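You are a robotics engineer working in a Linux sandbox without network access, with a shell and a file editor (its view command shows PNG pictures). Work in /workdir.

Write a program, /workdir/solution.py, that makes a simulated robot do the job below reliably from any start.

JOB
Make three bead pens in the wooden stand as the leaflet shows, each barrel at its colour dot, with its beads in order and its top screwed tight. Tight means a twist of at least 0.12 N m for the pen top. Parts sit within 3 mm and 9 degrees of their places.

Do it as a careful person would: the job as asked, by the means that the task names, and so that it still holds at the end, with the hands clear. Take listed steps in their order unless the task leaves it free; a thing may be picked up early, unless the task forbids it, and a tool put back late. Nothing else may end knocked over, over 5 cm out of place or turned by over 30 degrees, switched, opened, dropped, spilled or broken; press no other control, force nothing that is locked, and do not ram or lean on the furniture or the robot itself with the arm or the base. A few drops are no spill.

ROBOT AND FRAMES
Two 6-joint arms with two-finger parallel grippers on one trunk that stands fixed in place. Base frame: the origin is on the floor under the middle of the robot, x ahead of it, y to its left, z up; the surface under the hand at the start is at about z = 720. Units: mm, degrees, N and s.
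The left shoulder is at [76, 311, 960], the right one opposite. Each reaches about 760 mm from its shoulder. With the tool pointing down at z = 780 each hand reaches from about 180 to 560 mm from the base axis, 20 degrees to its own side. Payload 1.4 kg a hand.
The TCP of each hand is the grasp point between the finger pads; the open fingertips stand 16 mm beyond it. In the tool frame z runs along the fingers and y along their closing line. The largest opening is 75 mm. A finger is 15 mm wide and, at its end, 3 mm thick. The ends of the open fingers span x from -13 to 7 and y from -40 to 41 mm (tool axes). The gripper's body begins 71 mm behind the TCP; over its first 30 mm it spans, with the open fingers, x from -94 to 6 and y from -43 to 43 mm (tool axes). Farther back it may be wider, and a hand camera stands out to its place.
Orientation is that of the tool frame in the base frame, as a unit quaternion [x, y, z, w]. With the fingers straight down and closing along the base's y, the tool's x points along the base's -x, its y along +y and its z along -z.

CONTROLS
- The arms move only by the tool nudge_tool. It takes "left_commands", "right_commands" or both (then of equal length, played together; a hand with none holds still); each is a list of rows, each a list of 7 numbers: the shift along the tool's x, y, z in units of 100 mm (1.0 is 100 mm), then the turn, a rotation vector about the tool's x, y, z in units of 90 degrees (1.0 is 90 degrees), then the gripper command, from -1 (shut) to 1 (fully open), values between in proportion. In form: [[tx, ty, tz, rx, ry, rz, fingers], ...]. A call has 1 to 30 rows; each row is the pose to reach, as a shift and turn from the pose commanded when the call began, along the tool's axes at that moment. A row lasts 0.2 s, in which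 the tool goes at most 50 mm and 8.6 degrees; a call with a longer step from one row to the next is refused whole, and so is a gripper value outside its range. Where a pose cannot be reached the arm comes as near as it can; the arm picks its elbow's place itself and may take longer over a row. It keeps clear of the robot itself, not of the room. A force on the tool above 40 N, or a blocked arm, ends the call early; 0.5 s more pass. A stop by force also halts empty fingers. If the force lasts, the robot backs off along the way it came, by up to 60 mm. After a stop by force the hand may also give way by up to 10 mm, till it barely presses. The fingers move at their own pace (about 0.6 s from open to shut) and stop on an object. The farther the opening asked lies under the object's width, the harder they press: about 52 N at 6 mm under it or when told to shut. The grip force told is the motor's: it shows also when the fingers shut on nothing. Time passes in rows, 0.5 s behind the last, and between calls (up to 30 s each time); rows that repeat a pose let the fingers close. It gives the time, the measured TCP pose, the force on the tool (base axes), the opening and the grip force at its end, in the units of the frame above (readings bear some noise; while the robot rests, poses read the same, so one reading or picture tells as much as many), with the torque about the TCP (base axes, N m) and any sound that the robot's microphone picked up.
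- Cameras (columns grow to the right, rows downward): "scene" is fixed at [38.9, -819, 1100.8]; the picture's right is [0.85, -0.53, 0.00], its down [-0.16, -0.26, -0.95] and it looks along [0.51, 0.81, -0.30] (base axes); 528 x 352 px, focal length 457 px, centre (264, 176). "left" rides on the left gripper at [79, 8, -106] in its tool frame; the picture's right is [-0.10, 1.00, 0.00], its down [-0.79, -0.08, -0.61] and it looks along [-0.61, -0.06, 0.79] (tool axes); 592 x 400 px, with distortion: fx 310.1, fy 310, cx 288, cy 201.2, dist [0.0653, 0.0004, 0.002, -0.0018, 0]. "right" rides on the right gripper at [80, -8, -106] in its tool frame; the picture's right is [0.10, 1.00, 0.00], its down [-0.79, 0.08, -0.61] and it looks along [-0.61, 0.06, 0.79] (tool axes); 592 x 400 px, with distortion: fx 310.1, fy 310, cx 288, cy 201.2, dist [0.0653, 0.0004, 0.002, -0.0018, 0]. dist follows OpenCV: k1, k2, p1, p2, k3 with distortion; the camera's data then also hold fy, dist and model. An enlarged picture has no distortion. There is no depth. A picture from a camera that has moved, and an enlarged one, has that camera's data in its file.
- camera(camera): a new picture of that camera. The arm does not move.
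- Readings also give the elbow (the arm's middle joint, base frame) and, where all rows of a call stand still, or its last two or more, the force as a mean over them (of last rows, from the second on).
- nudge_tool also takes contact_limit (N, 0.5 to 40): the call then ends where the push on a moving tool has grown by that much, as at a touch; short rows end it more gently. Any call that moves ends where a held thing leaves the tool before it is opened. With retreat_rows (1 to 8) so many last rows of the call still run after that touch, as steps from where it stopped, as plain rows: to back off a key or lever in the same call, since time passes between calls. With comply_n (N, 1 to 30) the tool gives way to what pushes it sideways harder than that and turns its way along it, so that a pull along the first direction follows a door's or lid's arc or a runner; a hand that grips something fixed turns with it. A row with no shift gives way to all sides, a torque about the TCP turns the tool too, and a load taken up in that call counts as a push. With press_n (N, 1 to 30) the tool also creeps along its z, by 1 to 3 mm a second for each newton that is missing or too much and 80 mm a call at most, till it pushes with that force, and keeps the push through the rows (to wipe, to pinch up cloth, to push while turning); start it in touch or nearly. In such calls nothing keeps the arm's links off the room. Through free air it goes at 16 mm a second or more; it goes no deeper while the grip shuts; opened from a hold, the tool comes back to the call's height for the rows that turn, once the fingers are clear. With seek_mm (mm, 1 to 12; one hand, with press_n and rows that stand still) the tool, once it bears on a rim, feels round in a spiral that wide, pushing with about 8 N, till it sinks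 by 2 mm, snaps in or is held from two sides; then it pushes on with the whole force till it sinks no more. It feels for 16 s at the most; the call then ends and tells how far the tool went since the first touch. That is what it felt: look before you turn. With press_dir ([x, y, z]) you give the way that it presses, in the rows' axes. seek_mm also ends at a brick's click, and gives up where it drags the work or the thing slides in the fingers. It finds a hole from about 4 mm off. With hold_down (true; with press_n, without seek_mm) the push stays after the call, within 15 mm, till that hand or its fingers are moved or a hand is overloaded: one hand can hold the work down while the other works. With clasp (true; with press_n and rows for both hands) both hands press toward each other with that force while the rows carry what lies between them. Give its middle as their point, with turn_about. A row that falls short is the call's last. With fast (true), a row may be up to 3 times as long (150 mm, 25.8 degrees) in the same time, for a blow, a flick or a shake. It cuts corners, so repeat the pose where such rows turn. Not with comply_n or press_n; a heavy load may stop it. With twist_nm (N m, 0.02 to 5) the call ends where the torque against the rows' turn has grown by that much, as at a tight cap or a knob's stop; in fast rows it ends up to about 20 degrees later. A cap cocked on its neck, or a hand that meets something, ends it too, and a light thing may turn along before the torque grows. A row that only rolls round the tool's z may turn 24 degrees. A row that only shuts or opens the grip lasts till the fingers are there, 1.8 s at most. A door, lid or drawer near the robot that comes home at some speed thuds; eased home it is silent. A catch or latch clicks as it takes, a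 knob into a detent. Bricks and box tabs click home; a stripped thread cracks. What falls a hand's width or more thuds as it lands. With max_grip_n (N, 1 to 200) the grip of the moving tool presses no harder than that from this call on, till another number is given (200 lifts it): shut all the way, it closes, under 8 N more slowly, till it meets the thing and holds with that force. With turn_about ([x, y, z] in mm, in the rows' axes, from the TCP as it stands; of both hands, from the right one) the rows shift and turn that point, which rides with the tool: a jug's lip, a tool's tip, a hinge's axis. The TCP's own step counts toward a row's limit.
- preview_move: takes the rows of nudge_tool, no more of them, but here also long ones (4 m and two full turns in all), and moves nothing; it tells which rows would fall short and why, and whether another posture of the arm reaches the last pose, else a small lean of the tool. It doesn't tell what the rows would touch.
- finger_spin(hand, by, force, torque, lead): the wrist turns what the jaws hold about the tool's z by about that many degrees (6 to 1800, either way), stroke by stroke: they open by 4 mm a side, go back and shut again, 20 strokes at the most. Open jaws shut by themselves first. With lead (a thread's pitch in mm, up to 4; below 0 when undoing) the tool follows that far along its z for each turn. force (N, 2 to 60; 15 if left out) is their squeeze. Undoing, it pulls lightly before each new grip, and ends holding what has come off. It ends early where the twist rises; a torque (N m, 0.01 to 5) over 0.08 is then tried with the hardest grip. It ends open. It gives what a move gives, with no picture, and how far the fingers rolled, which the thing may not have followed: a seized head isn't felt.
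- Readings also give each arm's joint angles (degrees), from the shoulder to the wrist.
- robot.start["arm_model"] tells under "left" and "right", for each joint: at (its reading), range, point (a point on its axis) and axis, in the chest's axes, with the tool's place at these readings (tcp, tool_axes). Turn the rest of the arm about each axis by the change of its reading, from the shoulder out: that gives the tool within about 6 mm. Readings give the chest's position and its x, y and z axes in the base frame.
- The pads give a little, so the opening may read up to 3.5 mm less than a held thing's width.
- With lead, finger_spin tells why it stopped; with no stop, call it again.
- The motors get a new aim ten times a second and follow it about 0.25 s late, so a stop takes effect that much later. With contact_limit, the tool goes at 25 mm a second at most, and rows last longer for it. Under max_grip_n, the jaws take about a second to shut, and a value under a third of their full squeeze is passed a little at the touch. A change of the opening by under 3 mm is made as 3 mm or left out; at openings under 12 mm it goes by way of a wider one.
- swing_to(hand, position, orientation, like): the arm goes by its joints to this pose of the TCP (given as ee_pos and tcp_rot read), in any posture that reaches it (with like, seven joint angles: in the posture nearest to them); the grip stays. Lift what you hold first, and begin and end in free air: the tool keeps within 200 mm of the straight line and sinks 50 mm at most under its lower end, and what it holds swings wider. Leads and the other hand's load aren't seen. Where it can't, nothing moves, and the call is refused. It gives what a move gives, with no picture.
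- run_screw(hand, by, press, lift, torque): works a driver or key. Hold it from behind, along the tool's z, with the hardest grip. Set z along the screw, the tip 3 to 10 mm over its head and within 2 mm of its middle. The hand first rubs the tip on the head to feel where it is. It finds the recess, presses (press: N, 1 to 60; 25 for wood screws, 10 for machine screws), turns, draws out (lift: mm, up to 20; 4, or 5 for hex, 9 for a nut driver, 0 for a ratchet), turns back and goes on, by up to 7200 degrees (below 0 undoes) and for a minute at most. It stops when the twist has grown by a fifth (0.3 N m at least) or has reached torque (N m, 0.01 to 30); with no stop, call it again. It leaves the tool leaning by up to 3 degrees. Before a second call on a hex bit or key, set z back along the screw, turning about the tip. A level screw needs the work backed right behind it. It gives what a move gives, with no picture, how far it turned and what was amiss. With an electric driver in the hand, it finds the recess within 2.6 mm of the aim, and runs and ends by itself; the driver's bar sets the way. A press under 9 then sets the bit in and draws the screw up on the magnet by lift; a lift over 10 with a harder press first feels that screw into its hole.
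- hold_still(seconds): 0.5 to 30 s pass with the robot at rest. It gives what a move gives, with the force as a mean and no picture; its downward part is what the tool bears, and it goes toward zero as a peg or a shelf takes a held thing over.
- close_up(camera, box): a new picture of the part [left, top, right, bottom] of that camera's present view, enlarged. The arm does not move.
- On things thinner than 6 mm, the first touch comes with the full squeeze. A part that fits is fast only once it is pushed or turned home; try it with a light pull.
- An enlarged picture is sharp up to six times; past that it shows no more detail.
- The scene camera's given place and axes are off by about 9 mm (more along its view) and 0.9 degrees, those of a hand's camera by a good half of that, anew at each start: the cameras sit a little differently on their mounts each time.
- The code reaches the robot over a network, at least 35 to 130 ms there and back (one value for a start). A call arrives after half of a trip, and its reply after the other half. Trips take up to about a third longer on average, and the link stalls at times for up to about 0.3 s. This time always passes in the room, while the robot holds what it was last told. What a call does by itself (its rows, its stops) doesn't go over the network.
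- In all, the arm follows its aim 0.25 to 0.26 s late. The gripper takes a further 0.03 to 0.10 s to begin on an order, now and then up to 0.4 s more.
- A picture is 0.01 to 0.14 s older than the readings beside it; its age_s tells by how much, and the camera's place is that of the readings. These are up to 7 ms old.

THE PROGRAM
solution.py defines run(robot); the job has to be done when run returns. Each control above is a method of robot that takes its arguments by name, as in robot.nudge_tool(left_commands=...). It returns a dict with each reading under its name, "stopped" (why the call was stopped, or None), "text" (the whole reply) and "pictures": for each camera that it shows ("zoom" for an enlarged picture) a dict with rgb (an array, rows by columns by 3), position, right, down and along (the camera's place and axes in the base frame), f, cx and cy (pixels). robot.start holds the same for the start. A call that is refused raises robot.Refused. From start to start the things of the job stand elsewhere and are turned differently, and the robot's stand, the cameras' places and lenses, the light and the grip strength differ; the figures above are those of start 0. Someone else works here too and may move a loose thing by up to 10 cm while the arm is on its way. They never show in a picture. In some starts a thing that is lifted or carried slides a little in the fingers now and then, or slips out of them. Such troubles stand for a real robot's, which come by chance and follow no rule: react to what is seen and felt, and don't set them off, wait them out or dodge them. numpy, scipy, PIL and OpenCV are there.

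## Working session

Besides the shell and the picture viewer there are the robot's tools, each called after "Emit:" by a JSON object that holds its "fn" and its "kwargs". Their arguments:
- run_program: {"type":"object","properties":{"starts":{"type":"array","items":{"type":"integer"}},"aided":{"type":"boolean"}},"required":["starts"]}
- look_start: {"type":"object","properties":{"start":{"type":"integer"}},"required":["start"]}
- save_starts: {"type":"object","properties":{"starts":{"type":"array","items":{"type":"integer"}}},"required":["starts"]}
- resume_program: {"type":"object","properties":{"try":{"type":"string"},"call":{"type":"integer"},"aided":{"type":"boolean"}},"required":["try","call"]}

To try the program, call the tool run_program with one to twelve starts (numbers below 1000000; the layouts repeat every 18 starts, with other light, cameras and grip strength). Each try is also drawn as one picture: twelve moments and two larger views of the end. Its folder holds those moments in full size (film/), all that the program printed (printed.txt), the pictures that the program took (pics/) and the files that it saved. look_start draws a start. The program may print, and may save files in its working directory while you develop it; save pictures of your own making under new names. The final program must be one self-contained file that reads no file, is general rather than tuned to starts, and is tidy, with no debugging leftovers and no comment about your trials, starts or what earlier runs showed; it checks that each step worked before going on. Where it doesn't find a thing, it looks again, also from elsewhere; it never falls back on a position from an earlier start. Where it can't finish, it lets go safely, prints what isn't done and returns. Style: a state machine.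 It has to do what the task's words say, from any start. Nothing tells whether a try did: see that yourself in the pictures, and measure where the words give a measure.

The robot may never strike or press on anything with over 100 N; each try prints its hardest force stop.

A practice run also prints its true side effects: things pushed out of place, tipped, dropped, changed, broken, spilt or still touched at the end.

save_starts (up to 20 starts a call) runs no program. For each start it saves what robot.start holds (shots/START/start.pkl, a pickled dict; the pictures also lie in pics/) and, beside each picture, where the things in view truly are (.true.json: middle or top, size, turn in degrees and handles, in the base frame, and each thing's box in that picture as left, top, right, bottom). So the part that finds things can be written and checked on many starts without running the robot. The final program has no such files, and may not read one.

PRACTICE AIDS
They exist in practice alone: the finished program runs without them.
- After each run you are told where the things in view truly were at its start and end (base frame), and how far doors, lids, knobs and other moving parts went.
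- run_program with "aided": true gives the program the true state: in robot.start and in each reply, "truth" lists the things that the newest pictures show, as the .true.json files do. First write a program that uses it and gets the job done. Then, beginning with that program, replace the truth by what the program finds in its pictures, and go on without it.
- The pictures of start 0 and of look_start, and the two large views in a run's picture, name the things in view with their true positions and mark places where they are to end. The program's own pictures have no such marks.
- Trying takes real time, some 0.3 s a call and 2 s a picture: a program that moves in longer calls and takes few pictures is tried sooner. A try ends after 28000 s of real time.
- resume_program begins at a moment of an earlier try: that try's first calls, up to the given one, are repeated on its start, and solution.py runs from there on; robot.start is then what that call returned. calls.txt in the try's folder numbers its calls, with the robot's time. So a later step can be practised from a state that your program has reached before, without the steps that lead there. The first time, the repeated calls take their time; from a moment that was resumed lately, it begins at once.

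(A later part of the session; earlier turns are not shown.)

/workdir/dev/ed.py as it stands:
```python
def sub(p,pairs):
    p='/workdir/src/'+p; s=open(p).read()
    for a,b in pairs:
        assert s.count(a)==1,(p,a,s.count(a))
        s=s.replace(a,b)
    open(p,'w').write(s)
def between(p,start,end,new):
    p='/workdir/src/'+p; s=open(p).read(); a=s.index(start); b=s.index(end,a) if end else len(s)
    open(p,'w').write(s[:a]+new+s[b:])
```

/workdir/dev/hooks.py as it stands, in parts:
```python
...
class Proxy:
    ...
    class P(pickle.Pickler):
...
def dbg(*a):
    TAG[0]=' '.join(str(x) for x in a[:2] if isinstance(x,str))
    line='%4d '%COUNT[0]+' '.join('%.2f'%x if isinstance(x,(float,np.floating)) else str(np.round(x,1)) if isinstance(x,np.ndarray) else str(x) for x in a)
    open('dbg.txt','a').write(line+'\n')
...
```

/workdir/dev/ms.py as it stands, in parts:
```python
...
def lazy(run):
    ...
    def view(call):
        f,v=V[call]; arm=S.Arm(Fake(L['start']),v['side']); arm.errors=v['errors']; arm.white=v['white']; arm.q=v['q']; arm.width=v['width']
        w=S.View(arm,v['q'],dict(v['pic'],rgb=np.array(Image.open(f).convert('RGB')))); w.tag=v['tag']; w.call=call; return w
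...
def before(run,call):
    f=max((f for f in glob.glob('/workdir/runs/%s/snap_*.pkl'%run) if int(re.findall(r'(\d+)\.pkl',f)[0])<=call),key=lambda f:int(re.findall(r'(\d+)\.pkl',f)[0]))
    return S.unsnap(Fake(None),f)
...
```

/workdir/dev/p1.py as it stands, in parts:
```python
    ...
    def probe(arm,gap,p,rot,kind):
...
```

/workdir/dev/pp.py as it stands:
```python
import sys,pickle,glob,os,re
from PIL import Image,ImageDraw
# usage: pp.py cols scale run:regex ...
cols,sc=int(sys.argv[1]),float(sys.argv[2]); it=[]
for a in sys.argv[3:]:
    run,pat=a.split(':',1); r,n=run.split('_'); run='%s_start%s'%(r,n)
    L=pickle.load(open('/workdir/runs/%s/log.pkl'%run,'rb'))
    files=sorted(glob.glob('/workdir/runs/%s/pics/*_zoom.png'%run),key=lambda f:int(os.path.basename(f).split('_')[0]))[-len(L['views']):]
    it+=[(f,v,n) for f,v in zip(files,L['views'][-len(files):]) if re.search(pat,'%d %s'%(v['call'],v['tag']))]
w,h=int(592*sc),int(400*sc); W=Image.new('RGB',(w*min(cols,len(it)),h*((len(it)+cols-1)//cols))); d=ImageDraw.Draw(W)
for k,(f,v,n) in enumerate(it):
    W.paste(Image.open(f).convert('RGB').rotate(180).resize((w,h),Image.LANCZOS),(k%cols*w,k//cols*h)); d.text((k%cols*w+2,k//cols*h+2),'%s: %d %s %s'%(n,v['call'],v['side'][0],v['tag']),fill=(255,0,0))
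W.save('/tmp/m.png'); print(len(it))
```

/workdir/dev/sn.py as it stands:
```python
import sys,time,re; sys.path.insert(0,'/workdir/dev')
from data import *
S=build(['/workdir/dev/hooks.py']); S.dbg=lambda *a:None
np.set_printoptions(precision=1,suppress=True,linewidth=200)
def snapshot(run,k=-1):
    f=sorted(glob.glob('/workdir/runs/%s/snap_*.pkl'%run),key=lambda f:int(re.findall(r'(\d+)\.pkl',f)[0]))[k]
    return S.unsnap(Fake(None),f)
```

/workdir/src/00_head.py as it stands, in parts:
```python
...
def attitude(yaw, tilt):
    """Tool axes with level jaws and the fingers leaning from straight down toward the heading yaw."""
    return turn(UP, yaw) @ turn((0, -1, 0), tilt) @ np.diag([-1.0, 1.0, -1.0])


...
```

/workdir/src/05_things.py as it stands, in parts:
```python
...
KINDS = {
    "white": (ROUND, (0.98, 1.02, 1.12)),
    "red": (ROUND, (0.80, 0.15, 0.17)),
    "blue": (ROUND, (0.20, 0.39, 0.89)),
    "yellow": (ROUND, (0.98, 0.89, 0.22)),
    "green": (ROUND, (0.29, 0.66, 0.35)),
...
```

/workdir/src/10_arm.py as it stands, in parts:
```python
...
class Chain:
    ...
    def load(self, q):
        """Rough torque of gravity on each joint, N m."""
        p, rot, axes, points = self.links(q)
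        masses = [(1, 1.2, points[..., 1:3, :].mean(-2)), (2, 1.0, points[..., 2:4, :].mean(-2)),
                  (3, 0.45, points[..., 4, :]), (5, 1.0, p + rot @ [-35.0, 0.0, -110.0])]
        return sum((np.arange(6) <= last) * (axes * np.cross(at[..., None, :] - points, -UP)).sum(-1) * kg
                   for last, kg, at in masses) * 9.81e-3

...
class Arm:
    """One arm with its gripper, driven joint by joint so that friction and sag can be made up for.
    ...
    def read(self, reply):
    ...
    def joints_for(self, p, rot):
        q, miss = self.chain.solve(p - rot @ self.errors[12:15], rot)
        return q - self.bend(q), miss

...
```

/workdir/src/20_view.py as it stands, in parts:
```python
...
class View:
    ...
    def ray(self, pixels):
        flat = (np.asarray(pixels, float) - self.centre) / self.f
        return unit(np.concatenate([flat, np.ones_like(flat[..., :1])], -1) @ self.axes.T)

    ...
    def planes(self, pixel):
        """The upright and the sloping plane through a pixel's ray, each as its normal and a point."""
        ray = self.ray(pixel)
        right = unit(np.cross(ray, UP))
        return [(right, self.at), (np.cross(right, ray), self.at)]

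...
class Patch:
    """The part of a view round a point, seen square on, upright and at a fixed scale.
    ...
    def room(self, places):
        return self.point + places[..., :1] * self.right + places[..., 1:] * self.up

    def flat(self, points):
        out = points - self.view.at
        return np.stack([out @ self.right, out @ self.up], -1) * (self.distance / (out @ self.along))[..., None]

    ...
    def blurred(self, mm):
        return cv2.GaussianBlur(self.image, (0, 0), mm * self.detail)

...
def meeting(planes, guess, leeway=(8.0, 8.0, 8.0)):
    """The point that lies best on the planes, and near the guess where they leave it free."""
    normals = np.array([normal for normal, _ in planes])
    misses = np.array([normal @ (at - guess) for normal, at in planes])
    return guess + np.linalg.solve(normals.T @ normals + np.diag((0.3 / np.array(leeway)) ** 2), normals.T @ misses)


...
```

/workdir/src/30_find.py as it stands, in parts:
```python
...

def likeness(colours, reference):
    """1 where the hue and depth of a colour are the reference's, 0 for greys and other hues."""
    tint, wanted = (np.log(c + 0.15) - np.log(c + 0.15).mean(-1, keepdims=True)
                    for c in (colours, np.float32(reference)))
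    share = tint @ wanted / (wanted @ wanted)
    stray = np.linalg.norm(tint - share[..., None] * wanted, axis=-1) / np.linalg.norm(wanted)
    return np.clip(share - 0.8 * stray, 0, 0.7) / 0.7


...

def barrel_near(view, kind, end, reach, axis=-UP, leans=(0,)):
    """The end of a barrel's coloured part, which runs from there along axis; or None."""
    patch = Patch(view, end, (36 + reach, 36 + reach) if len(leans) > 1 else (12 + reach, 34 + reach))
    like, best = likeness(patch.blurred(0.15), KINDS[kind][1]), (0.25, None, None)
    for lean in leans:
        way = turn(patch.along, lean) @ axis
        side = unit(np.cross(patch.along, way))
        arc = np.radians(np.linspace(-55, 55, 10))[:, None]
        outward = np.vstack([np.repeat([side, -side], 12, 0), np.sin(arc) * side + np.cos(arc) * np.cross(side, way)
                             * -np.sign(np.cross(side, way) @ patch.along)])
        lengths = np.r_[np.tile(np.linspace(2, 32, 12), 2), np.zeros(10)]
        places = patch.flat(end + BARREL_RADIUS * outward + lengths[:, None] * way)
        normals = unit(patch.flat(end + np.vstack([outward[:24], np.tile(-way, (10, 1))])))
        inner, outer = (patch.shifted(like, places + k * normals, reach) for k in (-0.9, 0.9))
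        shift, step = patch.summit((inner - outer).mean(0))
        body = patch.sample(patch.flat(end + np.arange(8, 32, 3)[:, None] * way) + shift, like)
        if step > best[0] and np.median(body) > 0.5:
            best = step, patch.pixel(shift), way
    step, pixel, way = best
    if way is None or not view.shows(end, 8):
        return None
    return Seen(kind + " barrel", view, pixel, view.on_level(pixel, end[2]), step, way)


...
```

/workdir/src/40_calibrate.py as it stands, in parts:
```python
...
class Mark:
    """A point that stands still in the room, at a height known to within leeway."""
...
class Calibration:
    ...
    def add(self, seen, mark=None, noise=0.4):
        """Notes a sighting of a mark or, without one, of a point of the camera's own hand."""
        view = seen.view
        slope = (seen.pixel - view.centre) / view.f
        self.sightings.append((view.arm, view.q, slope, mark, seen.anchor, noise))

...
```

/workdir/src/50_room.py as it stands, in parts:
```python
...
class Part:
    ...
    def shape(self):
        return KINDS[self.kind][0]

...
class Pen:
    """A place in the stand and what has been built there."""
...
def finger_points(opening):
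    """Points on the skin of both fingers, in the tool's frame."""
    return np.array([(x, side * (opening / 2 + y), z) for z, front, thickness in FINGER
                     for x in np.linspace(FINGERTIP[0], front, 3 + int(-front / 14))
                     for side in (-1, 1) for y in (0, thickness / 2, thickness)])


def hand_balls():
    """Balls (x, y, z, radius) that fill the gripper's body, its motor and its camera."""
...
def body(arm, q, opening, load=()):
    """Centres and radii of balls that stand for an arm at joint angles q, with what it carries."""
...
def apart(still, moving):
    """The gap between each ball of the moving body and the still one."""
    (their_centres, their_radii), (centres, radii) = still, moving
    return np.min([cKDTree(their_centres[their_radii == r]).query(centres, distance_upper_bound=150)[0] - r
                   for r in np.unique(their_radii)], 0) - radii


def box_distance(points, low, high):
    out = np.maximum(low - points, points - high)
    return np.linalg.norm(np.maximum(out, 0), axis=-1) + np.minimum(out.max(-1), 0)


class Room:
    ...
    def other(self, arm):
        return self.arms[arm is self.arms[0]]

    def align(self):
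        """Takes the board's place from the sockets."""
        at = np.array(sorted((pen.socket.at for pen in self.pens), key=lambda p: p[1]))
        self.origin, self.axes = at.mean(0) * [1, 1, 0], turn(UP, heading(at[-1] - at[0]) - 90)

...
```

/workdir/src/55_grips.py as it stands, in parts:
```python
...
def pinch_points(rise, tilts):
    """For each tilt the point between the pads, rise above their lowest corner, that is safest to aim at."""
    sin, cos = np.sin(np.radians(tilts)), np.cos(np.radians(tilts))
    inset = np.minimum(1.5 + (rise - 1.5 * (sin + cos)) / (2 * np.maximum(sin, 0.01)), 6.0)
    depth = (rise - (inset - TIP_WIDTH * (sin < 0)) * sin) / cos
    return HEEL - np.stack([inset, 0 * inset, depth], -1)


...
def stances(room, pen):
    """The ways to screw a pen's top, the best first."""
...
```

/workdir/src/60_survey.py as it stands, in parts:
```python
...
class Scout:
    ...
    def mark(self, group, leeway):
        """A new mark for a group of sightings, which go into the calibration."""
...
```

View /tmp/m.png

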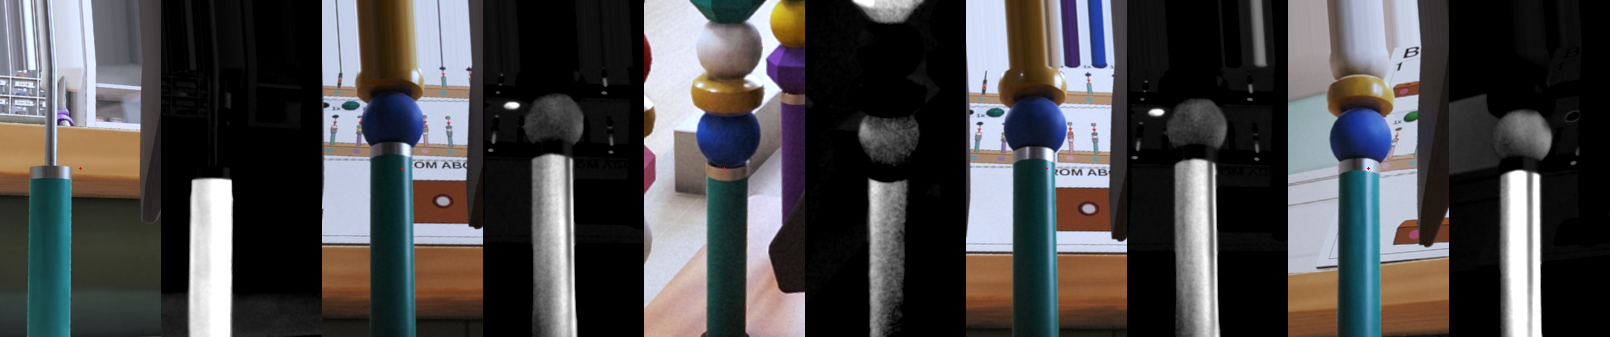

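```bash
cd /workdir; python3 - <<'EOF'
import sys; sys.path.insert(0,'/workdir/dev')
from ed import *
sub('30_find.py',[
('''def likeness(colours, reference):
    """1 where the hue and depth of a colour are the reference's, 0 for greys and other hues."""
    tint, wanted = (np.log(c + 0.15) - np.log(c + 0.15).mean(-1, keepdims=True)
''','''def likeness(colours, reference, haze=0.15):
    """1 where the hue and depth of a colour are the reference's, 0 for greys and other hues."""
    tint, wanted = (np.log(c + haze) - np.log(c + haze).mean(-1, keepdims=True)
'''),
('likeness(patch.blurred(0.15), KINDS[kind][1]), (0.25','likeness(patch.blurred(0.2), KINDS[kind][1], HAZE), (0.25'),
('def barrel_near(','HAZE = 0.05\ndef barrel_near('),
])
EOF
cat > /tmp/t6.py <<'EOF'
import sys; sys.path.insert(0,'/workdir/dev')
from ms import *
R=[]
for d in sorted(glob.glob('/workdir/runs/035_*')):
    run=os.path.basename(d); L,V,view=lazy(run)
    st={int(l.split()[0]):l.split()[3:5] for l in open(d+'/dbg.txt') if 'STATE' in l}
    for c in V:
        tag=V[c][1]['tag']
        if tag not in('check','take_barrel','hold_barrel'): continue
        col,kind=st[max(n for n in st if n<c)]
        if tag=='check' and kind!='barrel': continue
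        j=before(run,c-1); v=view(c)
        try: end=next(b for b in j.room.barrels if b.kind==col).mark.at if tag=='take_barrel' else next(p for p in j.room.pens if p.colour==col).neck
        except StopIteration: continue
        o=[]
        for S.HAZE in (0.15,0.05):
            s=S.barrel_near(v,col,end,14); P=S.Patch(v,end)
            o+=[s.score,P.flat(v.at+100*v.ray(s.pixel))] if s else [0,np.zeros(2)]
        R.append((run[-2:],c,tag,col,*o))
for r in R:
    if min(r[4],r[6])<0.55 or np.linalg.norm(r[5]-r[7])>0.4 or np.linalg.norm(r[7])>7: print(*r[:4],'%.2f'%r[4],r[5],'%.2f'%r[6],r[7])
print(len(R))
EOF
python3 /tmp/t6.py
```

```text
38 87 take_barrel pink 0.53 [ 1.6 -2.5] 0.53 [ 1.6 -2.5]
38 164 check purple 0.55 [-4.   1.5] 0.67 [-4.   1.6]
38 1004 hold_barrel teal 0.50 [ 1.5 -2.8] 0.55 [ 2.4 -2.6]
38 1015 hold_barrel teal 0.51 [ 1.6 -2.8] 0.55 [ 2.4 -2.6]
42 821 hold_barrel teal 0.51 [ 1.6 -0. ] 0.56 [ 1.6 -0. ]
45 869 hold_barrel teal 0.00 [0. 0.] 0.53 [ 0.6 -2.1]
45 880 hold_barrel teal 0.00 [0. 0.] 0.52 [ 0.2 -1.6]
47 193 check purple 0.54 [-0.7  1.6] 0.61 [-0.7  1.6]
47 864 hold_barrel teal 0.56 [ 0.  -0.2] 0.61 [ 0.1 -0.7]
47 873 hold_barrel teal 0.49 [ 0.4 -0.8] 0.53 [ 0.4 -0.9]
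49 968 hold_barrel teal 0.53 [1.7 1.5] 0.59 [1.8 1.5]
51 96 check pink 0.98 [-3.1 -6.8] 0.98 [-3.1 -6.8]
51 99 take_barrel teal 0.93 [-7.7 -3.1] 0.97 [-7.7 -3.1]
52 87 take_barrel pink 0.55 [-2.3 -7.1] 0.55 [-2.3 -7.1]
53 742 hold_barrel teal 0.54 [ 0.4 -0.9] 0.55 [ 0.4 -0.9]
133
```

```bash
cd /workdir; cat > dev/st3.py <<'EOF'
import sys; sys.path.insert(0,'/workdir/dev')
from sn import *
M=[0]; S.dbg=lambda *a: M.__setitem__(0,a[1])
j=snapshot('035_start44'); room=j.room; room.parts=[]; room.tried=[]
for a in j.arms: a.errors=S.Arm.USUAL_ERRORS.copy()
def gap(room,pen,a):
    rot=S.attitude(a.yaw,S.HOLD_TILT); q=a.holder.joints_for(pen.waist-rot@S.HOLD_POINT,rot)[0]
    rot=S.attitude(np.linspace(a.first,a.last,10),a.tilt); t=a.turner.joints_for(pen.crown-rot@a.point,rot)[0]
    pl=lambda arm,q: (S.box_distance(S.body(arm,q,10)[0],*S.PLATE)-S.body(arm,q,10)[1]).min()-6
    return ' g%2d p%2d/%2d e%3d'%(S.apart(S.body(a.holder,q,10),S.body(a.turner,t,22)).min(),min(99,pl(a.holder,q)),min(99,pl(a.turner,t)),t[:,2].min())
for x,y in((365,-50),(365,50),(365,100),(415,-50),(415,0),(415,100),(465,50),(515,-100),(515,-50),(515,0),(515,100),(565,50)):
    room.pens=[S.Pen(c,S.Mark([x,y+(1-i)*70,765],1),True,5) for i,c in enumerate(S.LEAFLET)]; room.align()
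    out=[]; t=time.time()
    for pen in room.pens:
        a=S.stances(room,pen); a=a[0] if a else None
        out.append('%s%4d t%2d %4d..%4d m%4.1f'%(a.holder.side[0],a.yaw,a.tilt,a.first,a.last,M[0])+gap(room,pen,a) if a else 'none %.1f'%M[0])
    print(x,y,' | '.join(out),'%.1fs'%(time.time()-t),flush=True)
EOF
python3 dev/st3.py
```

```text
365 -50 r   0 t 0   40.. -50 m 0.5 g11 p31/99 e 63 | l   0 t 0   50.. -40 m 0.1 g11 p31/99 e 72 | l   0 t 0   50.. -40 m 0.2 g10 p31/99 e 87 7.3s
365 50 r   0 t 0   40.. -50 m 0.2 g10 p31/99 e 87 | r   0 t 0   40.. -50 m 0.1 g11 p31/99 e 72 | l   0 t 0   50.. -40 m 0.5 g11 p31/99 e 63 7.8s
365 100 r   0 t 0   40.. -50 m 0.2 g10 p31/99 e 94 | r   0 t 0   40.. -50 m 0.1 g10 p31/99 e 83 | r   0 t 0   40.. -50 m 0.2 g11 p31/99 e 66 7.6s
415 -50 r -10 t10   20.. -50 m 1.7 g10 p66/99 e 65 | l  10 t 5   60.. -30 m 0.8 g 9 p70/99 e 63 | l  10 t 0   60.. -30 m 0.2 g11 p78/99 e 70 8.5s
415 0 r -10 t 5   30.. -60 m 0.8 g 9 p72/99 e 68 | l  10 t10   50.. -20 m 2.1 g10 p63/99 e 59 | l  10 t 5   60.. -30 m 0.8 g 9 p72/99 e 68 8.8s
415 100 r   0 t 0   40.. -50 m 0.2 g10 p66/99 e 78 | r -10 t 0   30.. -60 m 0.2 g11 p76/99 e 66 | r -20 t 5   20.. -70 m 1.4 g10 p84/99 e 57 7.5s
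465 50 r -10 t 5   30.. -50 m 1.5 g10 p99/99 e 59 | r -20 t10   10.. -60 m 3.4 g10 p99/99 e 52 | r 100 t40  -10..-100 m 2.4 g 9 p99/99 e 63 7.2s
515 -100 l-100 t40   90..   0 m 3.1 g 8 p99/99 e 59 | l -30 t40  100..  70 m 8.0 g 8 p99/99 e 53 | r  90 t60  -20.. -70 m 4.8 g10 p99/99 e 64 5.8s
515 -50 l-100 t40   80..  10 m 3.4 g 9 p99/99 e 61 | r  30 t60  -70..-100 m 8.5 g 8 p99/99 e 50 | r  90 t50  -20.. -70 m 4.8 g 9 p99/99 e 62 5.7s
515 0 l-100 t45   80..  10 m 3.8 g 9 p99/99 e 58 | r  30 t60  -70..-100 m 7.9 g 8 p99/99 e 56 | r 100 t45  -10.. -80 m 3.8 g 9 p99/99 e 58 5.7s
515 100 l -90 t60   70..  20 m 4.8 g10 p99/99 e 64 | r  30 t40  -70..-100 m 8.0 g 8 p99/99 e 53 | r 100 t40    0.. -90 m 3.1 g 8 p99/99 e 59 5.5s
565 50 l -90 t60   70..  20 m 5.6 g10 p99/99 e 59 | r  30 t40    0.. -80 m11.2 g 2 p99/99 e 46 | r  90 t50  -20.. -70 m 4.7 g 9 p99/99 e 64 4.3s
```

```bash
cd /workdir; sed -i 's/KINDS\[kind\]\[1\], HAZE)/KINDS[kind][1], 0.05)/; /^HAZE = 0.05$/d' src/30_find.py; cat > /tmp/t7.py <<'EOF'
import sys; sys.path.insert(0,'/workdir/dev')
from g1 import *
j=snapshot('035_start44'); room=j.room; room.parts=[]; room.tried=[]
for a in j.arms: a.errors=S.Arm.USUAL_ERRORS.copy()
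nf=len(S.finger_points(10)); names=['fing']*nf+['body']*12+['motor']*3+['brack']*5+['cam']*12+['fore']*9+['link']+['wrist']*3
def show(x,y,k,h,yaw,tilt,yaws):
    room.pens=[S.Pen(c,S.Mark([x,y+(1-i)*70,765],1),True,5) for i,c in enumerate(S.LEAFLET)]; room.align(); pen=room.pens[k]
    H=j.arms[h=='r']; T=room.other(H); rot=S.attitude(yaw,S.HOLD_TILT); q=H.joints_for(pen.waist-rot@S.HOLD_POINT,rot)[0]; c,r=S.body(H,q,10); o=[]
    for ty in yaws:
        rot=S.attitude(ty,tilt); t,m=T.joints_for(pen.crown-rot@S.pinch_points(4,float(tilt)),rot); c2,r2=S.body(T,t,22)
        d=np.linalg.norm(c[:,None]-c2,axis=-1)-r[:,None]-r2; a,b=np.unravel_index(d.argmin(),d.shape); o.append('%d:%s-%s %.0f e%d%s'%(ty,names[a],names[b],d.min(),t[2],'!' if m>0.5 else ''))
    print(x,y,k,h,yaw,tilt,' | '.join(o))
show(365,50,1,'r',0,0,range(60,-71,-20))
show(415,0,1,'l',10,10,range(70,-41,-20))
show(465,50,1,'r',-20,10,range(30,-81,-20))
show(515,0,0,'l',-100,45,range(100,-11,-20))
show(515,0,1,'r',30,60,range(-50,-111,-10))
show(515,100,1,'r',30,40,range(10,-111,-20))
show(565,50,1,'r',30,40,range(10,-111,-20))
EOF
python3 /tmp/t7.py; python3 dev/g1.py | head -40 | cut -c1-150; python3 - <<'EOF'
import pickle
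m,c,a,out=pickle.load(open('/workdir/runs/037_start0/probe.pkl','rb'))
seen=set()
for o in out:
    k=o['text'][:25]
    if k not in seen and len(seen)<5: seen.add(k); print(repr(o['text'][:420]))
EOF
```

```text
365 50 1 r 0 0 60:fing-fing 7 e90 | 40:fing-fing 13 e85 | 20:fing-fing 17 e80 | 0:fing-fing 22 e75 | -20:fing-fing 17 e73 | -40:fing-fing 11 e72 | -60:fing-fing 8 e73
415 0 1 l 10 10 70:fing-fing 6 e59 | 50:fing-fing 10 e59 | 30:fing-fing 13 e59 | 10:wrist-cam 18 e59 | -10:fing-fing 13 e59 | -30:fing-fing 9 e59
465 50 1 r -20 10 30:fing-fing 6 e52 | 10:fing-fing 11 e52 | -10:fore-cam 12 e52 | -30:fing-fing 17 e52 | -50:fing-fing 11 e52 | -70:fing-fing 8 e52
515 0 0 l -100 45 100:fing-fing 17 e20! | 80:fing-fing 18 e58 | 60:fing-fing 14 e72 | 40:fing-fing 10 e77 | 20:fing-fing 10 e73 | 0:fing-fing 7 e60
515 0 1 r 30 60 -50:fing-fing 3 e108 | -60:fing-fing 3 e104 | -70:fing-fing 8 e98 | -80:fing-fing 12 e89 | -90:fing-fing 12 e76 | -100:fing-fing 12 e56 | -110:fing-fing 18 e6!
515 100 1 r 30 40 10:wrist-cam -16 e92 | -10:fing-fing 4 e98 | -30:fing-fing 4 e99 | -50:fing-fing 3 e95 | -70:fing-fing 8 e84 | -90:fing-fing 10 e66 | -110:fing-fing 11 e33!
565 50 1 r 30 40 10:wrist-cam -14 e64 | -10:fing-fing 4 e74 | -30:fing-fing 4 e76 | -50:fing-fing 4 e72 | -70:fing-fing 9 e58 | -90:fing-fing 10 e13! | -110:fing-fing 3 e26!
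Counter({('arm', 'every row is in reach', ''): 1365, ('plate', "the arm would meet the robot's body", ''): 1014, ('arm', 'joint 4 at its end (1 is at 
('body', 'link') 1 [-1.5 -1.5 -1.5 -1.5 -1.5] [3. 3. 3.]
('body', 'wrist') 28 [-15.7 -13.9  -8.4  -4.9  -2.2] [3. 4. 5.]
('cam', 'fore') 2 [-20.  -19.6 -18.1 -16.7 -16.3] [3.1 3.5 3.9]
('cam', 'wrist') 82 [-25.2 -20.6 -16.6  -6.4  -2. ] [3. 4. 5.]
('fing', 'body') 19 [-14.4 -13.6  -9.7  -3.3   0.2] [3. 4. 5.]
('fing', 'fore') 18 [-10.8  -8.7   0.6   6.8  13.6] [3.7 4.  5. ]
('fing', 'link') 1 [-4. -4. -4. -4. -4.] [4. 4. 4.]
('fing', 'wrist') 127 [-16.  -11.7  -6.3  -1.5   5.3] [3. 4. 5.]
('plate', 'body') 157 [-3.6 -1.4  3.6  6.7 12.2] [3. 4. 5.]
('plate', 'brack') 3 [-4.9 -3.9  0.5  5.5  6.7] [3.  3.  4.6]
('plate', 'cam') 382 [-12.3  -3.9   2.5   6.4  12.2] [3. 4. 5.]
('plate', 'fing') 455 [-1.6  0.8  3.5  7.7 50.5] [3. 4. 5.]
('plate', 'fore') 11 [2.7 3.6 4.6 6.8 7.1] [3. 4. 5.]
('plate', 'link') 1 [-1.5 -1.5 -1.5 -1.5 -1.5] [5. 5. 5.]
('plate', 'motor') 1 [1.5 1.5 1.5 1.5 1.5] [4. 4. 4.]
('plate', 'wrist') 4 [-4.7 -3.8 -1.2  3.   4.6] [3.6 5.  5. ]
('wrist', 'fore') 2 [-17.1 -15.7  -9.9  -4.1  -2.7] [4. 4. 4.]
('wrist', 'wrist') 2 [-11.9 -10.9  -7.2  -3.5  -2.6] [3. 3. 3.]
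[29.7 13.2 95.4 71.3 89.5 29.1]
[[  60.  -299.9  919. ]
 [  77.4 -290.   959.9]
 [ 129.9 -259.8 1216.9]
 [ 348.1 -135.2 1195.5]
 [ 382.5 -115.4 1121.5]
 [ 348.2 -134.8 1086.2]]
[[ 0.   0.   1. ]
 [-0.5  0.9  0. ]
 [-0.5  0.9  0. ]
 [-0.5  0.9  0. ]
 [-0.9 -0.5 -0. ]
 [-0.   0.  -1. ]]
[ 303.8 -134.2  955.3]
[[-1. -0. -0.]
 [-0.  1.  0.]
 [ 0.  0. -1.]]
"right hand would fall short: row 22, 23, 24, 25, 26, 27, 28, 29 (row 22: the arm would meet the robot's body; short by 3.0 mm and 0.0 degrees; no clear posture reaches the last pose from here; it does with the tool turned by [-29.0, 0.0, -7.0] degrees about the base axes)"
'every row is in reach'
"left hand would fall short: row 25, 26, 27, 28, 29 (row 25: the arm would meet the robot's body; short by 5.0 mm and 0.0 degrees; no clear posture reaches the last pose from here; it does with the tool turned by [-11.0, 10.0, 2.0] degrees about the base axes)"
```

```bash
cd /workdir; cat > /tmp/t8.py <<'EOF'
import sys; sys.path.insert(0,'/workdir/dev')
from sn import *
M=[0]; S.dbg=lambda *a: M.__setitem__(0,a[1])
j=snapshot('035_start44'); room=j.room; room.parts=[]; room.tried=[]
for a in j.arms: a.errors=S.Arm.USUAL_ERRORS.copy()
F=np.array(S.FINGER); zs=np.arange(16,-40,-1.); edge=np.c_[np.interp(-zs,-F[:,0],F[:,1]),0*zs+4.5,zs]
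def gap(room,pen,a):
    rot=S.attitude(a.yaw,S.HOLD_TILT); q=a.holder.joints_for(pen.waist-rot@S.HOLD_POINT,rot)[0]
    rot=S.attitude(np.linspace(a.first,a.last,10),a.tilt); t=a.turner.joints_for(pen.crown-rot@a.point,rot)[0]
    return ' g%2d e%3d'%(S.apart(S.body(a.holder,q,10),S.body(a.turner,t,22)).min(),t[:,2].min())
for S.HOLD_TILT,S.HOLD_Z,d in ((71,786,12),(73,790,12),(75,794,12),(77,798,12),(73,790,10),(75,794,10)):
    S.HOLD_POINT=np.array([1.,0,d]); rot=S.attitude(0,S.HOLD_TILT)
    e=(edge-S.HOLD_POINT)@rot.T+[0,0,S.HOLD_Z]; b=S.hand_balls(); low=((b[:,:3]-S.HOLD_POINT)@rot.T)[:,2]+S.HOLD_Z-b[:,3]
    print(S.HOLD_TILT,S.HOLD_Z,d,'bead gap %.1f'%(np.linalg.norm(e-[0,0,823],axis=1).min()-8.5),'cam %.1f'%(low.min()-726))
    out=[]
    for x,y,k in((415,0,1),(465,50,1),(515,0,1),(515,100,1),(565,50,1),(515,0,0)):
        room.pens=[S.Pen(c,S.Mark([x,y+(1-i)*70,765],1),True,5) for i,c in enumerate(S.LEAFLET)]; room.align(); pen=room.pens[k]
        a=S.stances(room,pen); a=a[0] if a else None
        out.append('%s%4d t%2d %4d..%4d m%4.1f'%(a.holder.side[0],a.yaw,a.tilt,a.first,a.last,M[0])+gap(room,pen,a) if a else 'none %.1f'%M[0])
    print('   ',' | '.join(out),flush=True)
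EOF
python3 /tmp/t8.py; for n in 36 45 52 38 47 49 53 41; do echo == $n; awk '/STATE screw/{p=1} p' runs/035_start$n/dbg.txt | grep -v "  st \|STATE" | cut -c1-170 | head -9; done
```

```text
71 786 12 bead gap 1.7 cam 8.3
    l  10 t10   50.. -20 m 2.1 g10 e 59 | r -20 t10   10.. -60 m 3.4 g10 e 52 | r  30 t60  -70..-100 m 7.9 g 8 e 56 | r  30 t40  -70..-100 m 8.0 g 8 e 53 | r  30 t40    0.. -80 m11.2 g 2 e 46 | l-100 t45   80..  10 m 3.8 g 9 e 58
73 790 12 bead gap 1.1 cam 6.8
    l  10 t10   60.. -30 m 2.5 g10 e 59 | r -10 t10   30.. -60 m 3.7 g 9 e 52 | l -30 t60  100..  70 m 8.5 g 9 e 56 | r  30 t20    0.. -90 m 7.0 g 5 e 49 | r  30 t60  -60.. -90 m11.8 g 5 e 53 | l -90 t45   80..  10 m 4.8 g 9 e 58
75 794 12 bead gap 0.2 cam 5.4
    l  10 t10   60.. -30 m 3.7 g12 e 59 | r -10 t10   30.. -60 m 5.0 g11 e 52 | l -30 t40   90..  60 m 9.7 g 9 e 54 | r -20 t15   20.. -60 m 7.1 g10 e 49 | r  30 t55  -60.. -90 m11.8 g 6 e 48 | l -90 t45   80..  10 m 6.2 g10 e 58
77 798 12 bead gap -0.9 cam 4.0
    l   0 t10   80.. -10 m 5.0 g12 e 59 | r -20 t15   10.. -80 m 5.3 g11 e 60 | l -30 t30   80..   0 m 9.5 g 6 e 47 | r  30 t20    0.. -80 m 6.5 g 8 e 54 | l -40 t55   80..  50 m12.0 g 8 e 55 | r  40 t20   10.. -70 m 7.6 g 8 e 51
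73 790 10 bead gap -0.2 cam 6.2
    l  10 t10   50.. -30 m 3.7 g10 e 59 | r -20 t10   20.. -60 m 4.9 g10 e 52 | l -30 t55  100..  70 m 9.6 g 8 e 52 | r  30 t20    0.. -90 m 8.4 g 4 e 49 | r  30 t35    0.. -70 m11.7 g 3 e 48 | l-100 t45   80..  10 m 5.7 g10 e 58
75 794 10 bead gap -1.0 cam 4.9
    l  10 t10   60.. -30 m 4.3 g11 e 59 | r -10 t10   30.. -60 m 5.5 g10 e 52 | l -30 t40   90..  60 m10.5 g 8 e 54 | r -20 t15   10.. -60 m 7.9 g10 e 50 | r  40 t60  -60.. -90 m12.7 g 9 e 53 | l -90 t45   80..  10 m 6.9 g 9 e 58
== 36
== 45
 864 merit 4.69
 864 stance right 0.00 15.00 30.00 -40.00
 869 TROUBLE the teal barrel is not to be seen
 875 merit 4.69
 875 stance right 0.00 15.00 30.00 -40.00
 880 TROUBLE the teal barrel is not to be seen
== 52
 764 merit 4.20
 764 stance left 10.00 15.00 40.00 -20.00
 772 holder [-4.   0.5  2. ] waist [ 0.3 -4.1 -1.1] True [-0.2  0.5  1.1] 9.00 58.00 [-2.2  2.6  2. ]
 776   top 0.33 [-0.6  6.1]
 776 TROUBLE the top of the teal pen is not to be seen
 782 merit 4.20
 782 stance left 10.00 15.00 40.00 -20.00
 791 holder [-5.7  0.5  0.1] waist [ 0.6 -3.7 -1. ] True [-0.   0.3 -0.7] 9.00 57.90 [-0.8  0.3  0.2]
 795   top 0.37 [ 0.5 -3. ]
== 38
 956 merit 1.32
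 956 stance left -0.00 5.00 40.00 -40.00
 961 TROUBLE the left fingers are not to be seen
 967 merit 1.32
 967 stance left -0.00 5.00 40.00 -40.00
 972 TROUBLE the left fingers are not to be seen
 978 merit 1.32
 978 stance left 10.00 5.00 50.00 -30.00
 983 TROUBLE the left fingers are not to be seen
== 47
 851 merit 0.44
 851 stance right 10.00 0.00 60.00 -30.00
 856 TROUBLE the right fingers are not to be seen
 861 TROUBLE no clear way for the right arm
 861 merit 0.44
 861 stance right 0.00 0.00 50.00 -40.00
 865 TROUBLE the right fingers are not to be seen
 870 TROUBLE no clear way for the right arm
 870 merit 0.44
== 49
 964 merit 0.91
 964 stance right 0.00 0.00 50.00 -40.00
 969 TROUBLE the right fingers are not to be seen
== 53
 738 merit 2.75
 738 stance right -20.00 10.00 20.00 -60.00
 743 TROUBLE the right fingers are not to be seen
 745 TROUBLE no clear way for the left arm
 745 merit 2.75
 745 stance right -10.00 10.00 30.00 -50.00
 745 TROUBLE no clear way for the left arm
 747 TROUBLE no clear way for the left arm
 747 merit 2.75
== 41
 847 merit 2.67
 847 stance left 10.00 10.00 50.00 -30.00
 856 holder [-8.  -0.8  4.1] waist [13.6 -1.2  0.5] True [-0.  -0.8 -0.1] 11.80 58.80 [-1.7  2.1  0.5]
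 856 TROUBLE the fingers did not close on the teal barrel
 862 merit 2.67
 862 stance left 10.00 10.00 50.00 -30.00
 869 holder [-9.1 -1.1  4.5] waist [15.2 -3.5 -0.2] True [-0.2  0.9  0.3] 11.50 59.10 [-0.8  1.2  0.9]
 869 TROUBLE the fingers did not close on the teal barrel
 875 merit 2.67
```

```bash
cd /workdir; cat > /tmp/t9.py <<'EOF'
import sys; sys.path.insert(0,'/workdir/dev')
from ms import *
UP=S.UP
def barrel_range(view,neck):
    patch=S.Patch(view,neck-16*UP,(9,13),12.0)
    slope=(np.gradient(cv2.GaussianBlur(patch.image,(0,0),1.2,sigmaY=6),axis=1)**2).sum(-1)**.5
    x=(np.arange(slope.shape[1])-patch.middle[0])/patch.detail
    ends=[]
    for side in(-1,1):
        w=slope*(np.abs(x-side*5)<1.3); k=w.argmax(1); r=np.arange(len(k))
        a,b,c=(slope[r,k+i] for i in(-1,0,1))
        ends.append(x[k]+(a-c)/np.minimum(2*(a-2*b+c),-1e-9)/patch.detail)
    mid=neck-16*UP; ref=[]
    h=(patch.middle[1]-np.arange(len(k)))/patch.detail
    zs=np.linspace(-20,20,9); edge=patch.flat(mid+zs[:,None]*UP+5*patch.right)
    want=2*np.interp(h,edge[:,1],edge[:,0]); ratio=(ends[1]-ends[0])/want
    return np.median(ratio),np.quantile(ratio,[.25,.75]),patch.distance
ims=[]
for d in sorted(glob.glob('/workdir/runs/035_*')):
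    run=os.path.basename(d); L,V,view=lazy(run)
    lines=open(d+'/dbg.txt').read().split('\n')
    st={int(l.split()[0]):l.split()[3:5] for l in lines if 'STATE' in l}
    for c in V:
        tag=V[c][1]['tag']
        if tag!='hold_barrel' or c+1 not in V: continue
        col,kind=st[max(n for n in st if n<c)]
        j=before(run,c-1); v=view(c); pen=next(p for p in j.room.pens if p.colour==col)
        s=S.barrel_near(v,col,pen.neck,12)
        if not s: print(run,c,'none'); continue
        neck=S.meeting(v.planes(s.pixel),pen.neck)
        r,q,dist=barrel_range(v,neck); true=v.at+(neck-v.at)/r
        print(run[-2:],c,'%.3f'%r,np.round(q,3).tolist(),'%.0f'%dist,'->',true-pen.neck,[l[l.index('waist'):][:28]+l[-32:] for l in lines if ' holder' in l and c<int(l.split()[0])<c+10])
EOF
python3 /tmp/t9.py
```

```text
38 960 1.023 [0.959, 1.036] 164 -> [-3.3 -2.6 -2.6] []
38 971 1.022 [1.016, 1.031] 163 -> [-2.9 -2.8 -2.9] []
38 982 1.025 [1.019, 1.031] 162 -> [-3.3 -3.9 -1.4] []
38 993 1.023 [1.019, 1.031] 163 -> [-3.  -3.8 -1.4] []
38 1004 0.979 [0.973, 1.036] 163 -> [ 3.5 -3.2 -1.5] []
38 1015 0.980 [0.973, 1.039] 162 -> [ 3.5 -3.2 -1.5] []
38 1026 0.905 [0.903, 0.909] 163 -> [16.3 -7.1  1.6] []
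41 851 1.010 [1.007, 1.024] 168 -> [-1.3 -1.5 -1.1] ['waist [13.6 -1.2  0.5] True .1] 11.80 58.80 [-1.7  2.1  0.5]']
41 865 1.015 [1.008, 1.024] 167 -> [-1.7 -3.9 -1.9] ['waist [15.2 -3.5 -0.2] True .3] 11.50 59.10 [-0.8  1.2  0.9]']
41 878 1.015 [1.007, 1.035] 170 -> [-2.3 -3.5 -2.2] ['waist [ 8.8 -4.9 -0.9] True 0. ] 9.20 59.50 [-0.6 -0.3  0.4]']
41 901 1.023 [1.012, 1.04] 169 -> [-3.5 -2.3 -2.2] ['waist [ 9.2 -3.8 -0.7] True 0.2] 9.20 58.90 [-1.3  1.9  0.4]']
41 920 1.020 [1.008, 1.03] 166 -> [-3.4 -2.3 -1.8] ['waist [ 7.7 -5.1 -0.6] True 0.7] 9.20 58.90 [-0.2 -0.5  0.1]']
41 974 1.015 [1.007, 1.021] 170 -> [-2.8 -2.1 -1.4] ['waist [ 0.6 -2.9 -0.6] True 1.2] 9.00 59.10 [ 0.  -0.3  0.3]']
41 1037 1.010 [1.004, 1.056] 166 -> [-2.2 -1.9 -1.5] ['waist [ 1.1 -3.3 -1.1] True 3  1.3] 9.00 58.70 [0.  0.1 0.4]']
42 820 1.043 [1.041, 1.044] 163 -> [-6.2 -4.8  1.3] ['waist [-3.1 -2.4  1.7] True 0. ] 9.20 54.90 [-0.2 -0.6  1.6]']
44 687 1.010 [1.009, 1.012] 179 -> [-2.   1.2 -2.7] ['waist [ 0.7  2.8 -2.4] True 4 -0.6] 9.00 58.10 [0.  0.6 0.4]']
45 868 1.049 [1.039, 1.052] 158 -> [-7.7  2.2 -0.8] []
45 879 1.051 [1.041, 1.054] 161 -> [-7.8  2.5 -2. ] []
47 855 1.037 [1.028, 1.051] 159 -> [-5.1 -1.6 -2.6] []
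47 864 1.040 [1.032, 1.044] 156 -> [-5.7 -0.2 -2.5] []
47 873 1.041 [1.028, 1.044] 155 -> [-5.7  0.5 -2.9] []
47 882 1.040 [1.035, 1.047] 156 -> [-5.2 -2.  -2.9] []
49 968 1.037 [1.024, 1.04] 178 -> [-6.5 -2.1 -0.9] []
52 768 1.039 [1.033, 1.043] 177 -> [-5.5 -4.9 -3.2] ['waist [ 0.3 -4.1 -1.1] True 1.1] 9.00 58.00 [-2.2  2.6  2. ]']
52 786 1.039 [1.032, 1.042] 174 -> [-5.5 -4.5 -3. ] ['waist [ 0.6 -3.7 -1. ] True 0.7] 9.00 57.90 [-0.8  0.3  0.2]']
52 1022 1.031 [1.022, 1.033] 175 -> [-4.3 -3.5 -3.2] ['waist [ 1.9 -2.7 -1. ] True 0.5] 9.10 58.20 [-1.3  1.6  0.3]']
52 1067 1.029 [1.02, 1.036] 175 -> [-3.9 -3.4 -3.2] ['waist [ 2.2 -2.6 -0.9] True 0.6] 9.10 57.70 [-1.1  0.   1.5]']
52 1179 1.041 [1.039, 1.062] 177 -> [-6.4 -3.5 -4.1] ['waist [ 1.4 -3.9 -1.8] True 1.1] 9.00 58.20 [-1.9  1.6  1.3]']
52 1221 1.039 [1.037, 1.089] 175 -> [-6.  -3.6 -3.8] ['waist [ 1.7 -4.  -1.4] True 0.5] 9.00 58.30 [-0.4  0.4  0.6]']
52 1544 1.030 [1.02, 1.032] 177 -> [-4.2 -3.3 -3.3] ['waist [ 2.  -2.5 -0.9] True 0.8] 9.10 58.20 [-0.8  0.5  1. ]']
53 742 1.015 [0.975, 1.024] 162 -> [-2.1  0.3 -1.7] []
```

```bash
cd /workdir; for n in 52 41; do echo == $n; awk '/STATE screw/{p=1} p' runs/035_start$n/dbg.txt | grep -v "  st \|STATE\|merit" | awk '/stroke/{k++; if(k>4 && k%8) next} !/stroke/{k=0} {print}' | cut -c1-150 | sed -n '5,48p'; done; python3 dev/pp.py 5 0.5 035_52:'find_top' 035_41:'find_top' 035_42:'find_top' 035_44:find_top
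```

```text
== 52
 782 stance left 10.00 15.00 40.00 -20.00
 791 holder [-5.7  0.5  0.1] waist [ 0.6 -3.7 -1. ] True [-0.   0.3 -0.7] 9.00 57.90 [-0.8  0.3  0.2]
 795   top 0.37 [ 0.5 -3. ]
 797   top 0.49 [-1.  -0.8]
 801 stroke [-0.1  1.1 -1.3] 20.60 0.00 M 0.05 [ 1.4  0.4 -0.4] []
 808 stroke [-1.6  0.1 -0.5] 20.60 0.10 M 0.04 [5.4 2.8 0.7] []
 816 stroke [-2.5 -1.2 -0.5] 11.20 57.50 M 0.08 [-5.8 -3.   0.9] []
 822 stroke [-1.3 -0.1  0.6] 11.00 57.90 M 0.06 [-1.  -2.2  0. ] []
 852 stroke [-3.4 -1.7 -2.2] 11.00 58.50 M 0.04 [ 2.4  0.9 -0.8] []
 911 stroke [-0.9  1.2  0.2] 11.20 57.80 M 0.05 [4.8 2.5 3.4] []
 967 stroke [1.5 1.1 2.2] 10.70 57.80 M 0.08 [6.6 1.1 2.3] []
1011 TROUBLE the fingers did not close on the top of the teal pen
1018 stance left 10.00 15.00 50.00 -20.00
1027 holder [-3.8  0.4  2.2] waist [ 1.9 -2.7 -1. ] True [0.2 0.7 0.5] 9.10 58.20 [-1.3  1.6  0.3]
1031   top 0.37 [-2.2  8. ]
1033   top 0.63 [-1.1 -1.8]
1036 stroke [-2.3  0.5 -7. ] 21.00 0.10 M 0.01 [ 5.   2.6 -0.5] []
1047 stroke [ 2.8 -3.3  8.4] 21.00 0.00 M 0.02 [-6.1 -2.3 -2.1] []
1051 stroke [-1.2  0.4 -1.8] 10.90 58.30 M 0.08 [-6.9 -3.1  0. ] []
1055 stroke [ 2.7 -6.7  2.7] 0.00 44.40 M -0.00 [-3.9 -3.1 -0.3] []
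1057 TROUBLE the fingers did not close on the top of the teal pen
1063 stance left 10.00 15.00 50.00 -20.00
1073 holder [-4.1  0.5  1.9] waist [ 2.2 -2.6 -0.9] True [ 0.   0.1 -0.6] 9.10 57.70 [-1.1  0.   1.5]
1077   top 0.36 [-0.5 -1. ]
1079   top 0.64 [-0.9 -1.6]
1083 stroke [ 0.9 -0.  -0.5] 21.00 0.10 M 0.04 [3.8 1.5 1.1] []
1094 stroke [ 5.2 -0.7 10.1] 21.00 0.00 M 0.06 [-2.1 -0.8 -0.7] []
1101 stroke [ -7.5  -0.9 -10.4] 11.20 58.10 M 0.01 [0.6 0.5 0.5] []
1108 stroke [2.9 0.6 1.9] 10.90 57.80 M -0.06 [6.2 2.2 1.6] []
1134 stroke [-0.6  0.1 -7.2] 11.20 58.20 M -0.07 [6.7 2.5 1. ] []
1167 TROUBLE the fingers did not close on the top of the teal pen
1175 stance left -0.00 15.00 40.00 -30.00
1184 holder [-5.9  2.1  1.7] waist [ 1.4 -3.9 -1.8] True [-0.6  0.1 -1.1] 9.00 58.20 [-1.9  1.6  1.3]
1187   top 0.48 [ 0.2 -2.2]
1189   top 0.68 [-0.4 -2. ]
1192 stroke [ 1.   2.1 13. ] 20.90 0.00 M 0.05 [-0.5 -0.7 -1.1] []
1199 stroke [-0.1  2.  12.9] 20.90 0.00 M 0.04 [-1.7 -1.2 -1.6] []
1206 stroke [ 0.3  1.  13.2] 0.00 44.70 M 0.02 [-1.6 -0.3 -2. ] []
1209 TROUBLE the fingers did not close on the top of the teal pen
1217 stance left -0.00 15.00 40.00 -30.00
1226 holder [-6.   2.1  1.5] waist [ 1.7 -4.  -1.4] True [ 0.4 -0.1  0.5] 9.00 58.30 [-0.4  0.4  0.6]
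1229   top 0.36 [-0.4 -0.8]
1231   top 0.56 [-0.4 -2.6]
1237 stroke [-2.1 -0.4  5.1] 21.00 0.10 M 0.29 [ 1.5 -0.5 -0.6] []
== 41
 869 holder [-9.1 -1.1  4.5] waist [15.2 -3.5 -0.2] True [-0.2  0.9  0.3] 11.50 59.10 [-0.8  1.2  0.9]
 869 TROUBLE the fingers did not close on the teal barrel
 875 stance left -0.00 10.00 40.00 -40.00
 885 holder [-2.1  1.1  3.4] waist [ 8.8 -4.9 -0.9] True [ 0.1  1.5 -0. ] 9.20 59.50 [-0.6 -0.3  0.4]
 890   top 0.44 [-6.1  9. ]
 892   top 0.32 [-3.9 -7.2]
 892 TROUBLE the top of the teal pen is not to be seen
 898 stance left -0.00 10.00 40.00 -40.00
 907 holder [-3.2  0.6  3.4] waist [ 9.2 -3.8 -0.7] True [-0.   0.5  0.2] 9.20 58.90 [-1.3  1.9  0.4]
 911   top 0.34 [-4.5  8.6]
 911 TROUBLE the top of the teal pen is not to be seen
 917 stance left -10.00 10.00 30.00 -50.00
 928 holder [-1.9  0.4  2.6] waist [ 7.7 -5.1 -0.6] True [ 0.1 -0.4  0.7] 9.20 58.90 [-0.2 -0.5  0.1]
 932   top 0.36 [-1.1  7.9]
 934   top 0.36 [-1.4  1.9]
 937 stroke [-0.7  1.5  0.6] 21.40 0.10 M 0.10 [-4.1 -3.8 -0.9] []
 946 stroke [-0.5  1.6  2.2] 21.40 0.00 M 0.03 [-3.  -3.2 -0.4] []
 957 stroke [-0.   4.7 -3.8] 10.90 58.90 M 0.05 [-3.8 -2.4  0.6] []
 962 stroke [-2.1  0.4  1.7] 0.00 44.80 M 0.04 [-5.8 -3.4  1.6] []
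 964 TROUBLE the fingers did not close on the top of the teal pen
 971 stance left -10.00 10.00 30.00 -50.00
 978 holder [5.  2.  0.2] waist [ 0.6 -2.9 -0.6] True [-0.   0.4 -1.2] 9.00 59.10 [ 0.  -0.3  0.3]
 982   top 0.65 [-2.6 -1.5]
 984   top 0.67 [-1.3  1.5]
 993 stroke [ 1.5  0.2 -0.4] 21.00 0.10 M 0.05 [-1.8 -3.  -0.5] []
1003 stroke [-0.8  1.2  5.5] 21.00 0.00 M 0.06 [-4.2 -4.1 -0.4] []
1010 stroke [ 0.2 -0.6  7.1] 10.50 59.10 M 0.03 [-0.4 -0.7  3.7] []
1017 stroke [-3.9  0.6  5.5] 10.90 59.60 M -0.01 [-1.9 -2.8 -0.1] []
1027 TROUBLE the fingers did not close on the top of the teal pen
1034 stance left -20.00 10.00 20.00 -60.00
1045 holder [-2.7  0.6 -0.6] waist [ 1.1 -3.3 -1.1] True [ 0.3 -0.3  1.3] 9.00 58.70 [0.  0.1 0.4]
1048   top 0.58 [-2.8 -2.8]
1050   top 0.67 [-1.6  1.9]
1056 stroke [0.2 1.8 2.6] 21.00 0.20 M 0.04 [-3.7 -3.7 -1.6] []
1063 stroke [-1.  -0.1 -7.7] 21.00 0.00 M 0.13 [4.6 2.3 1.3] []
1071 stroke [-1.3 -1.2 -1.5] 11.10 59.20 M 0.09 [-3.9 -3.1 -0.1] []
1080 stroke [ 0.9 -1.3  1.3] 10.90 59.00 M 0.05 [-4.7 -4.8 -3.8] []
1108 stroke [-0.4  1.1 -0.3] 11.10 59.00 M 0.08 [-5.8 -3.2 -0.4] []
1170 stroke [ 1.1 -0.9 -8.3] 14.90 59.00 M 0.44 [5.2 1.7 0.8] ['the left forearm leant on something, up to 5 N']
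1173 TROUBLE the fingers did not close on the top of the teal pen
25
```

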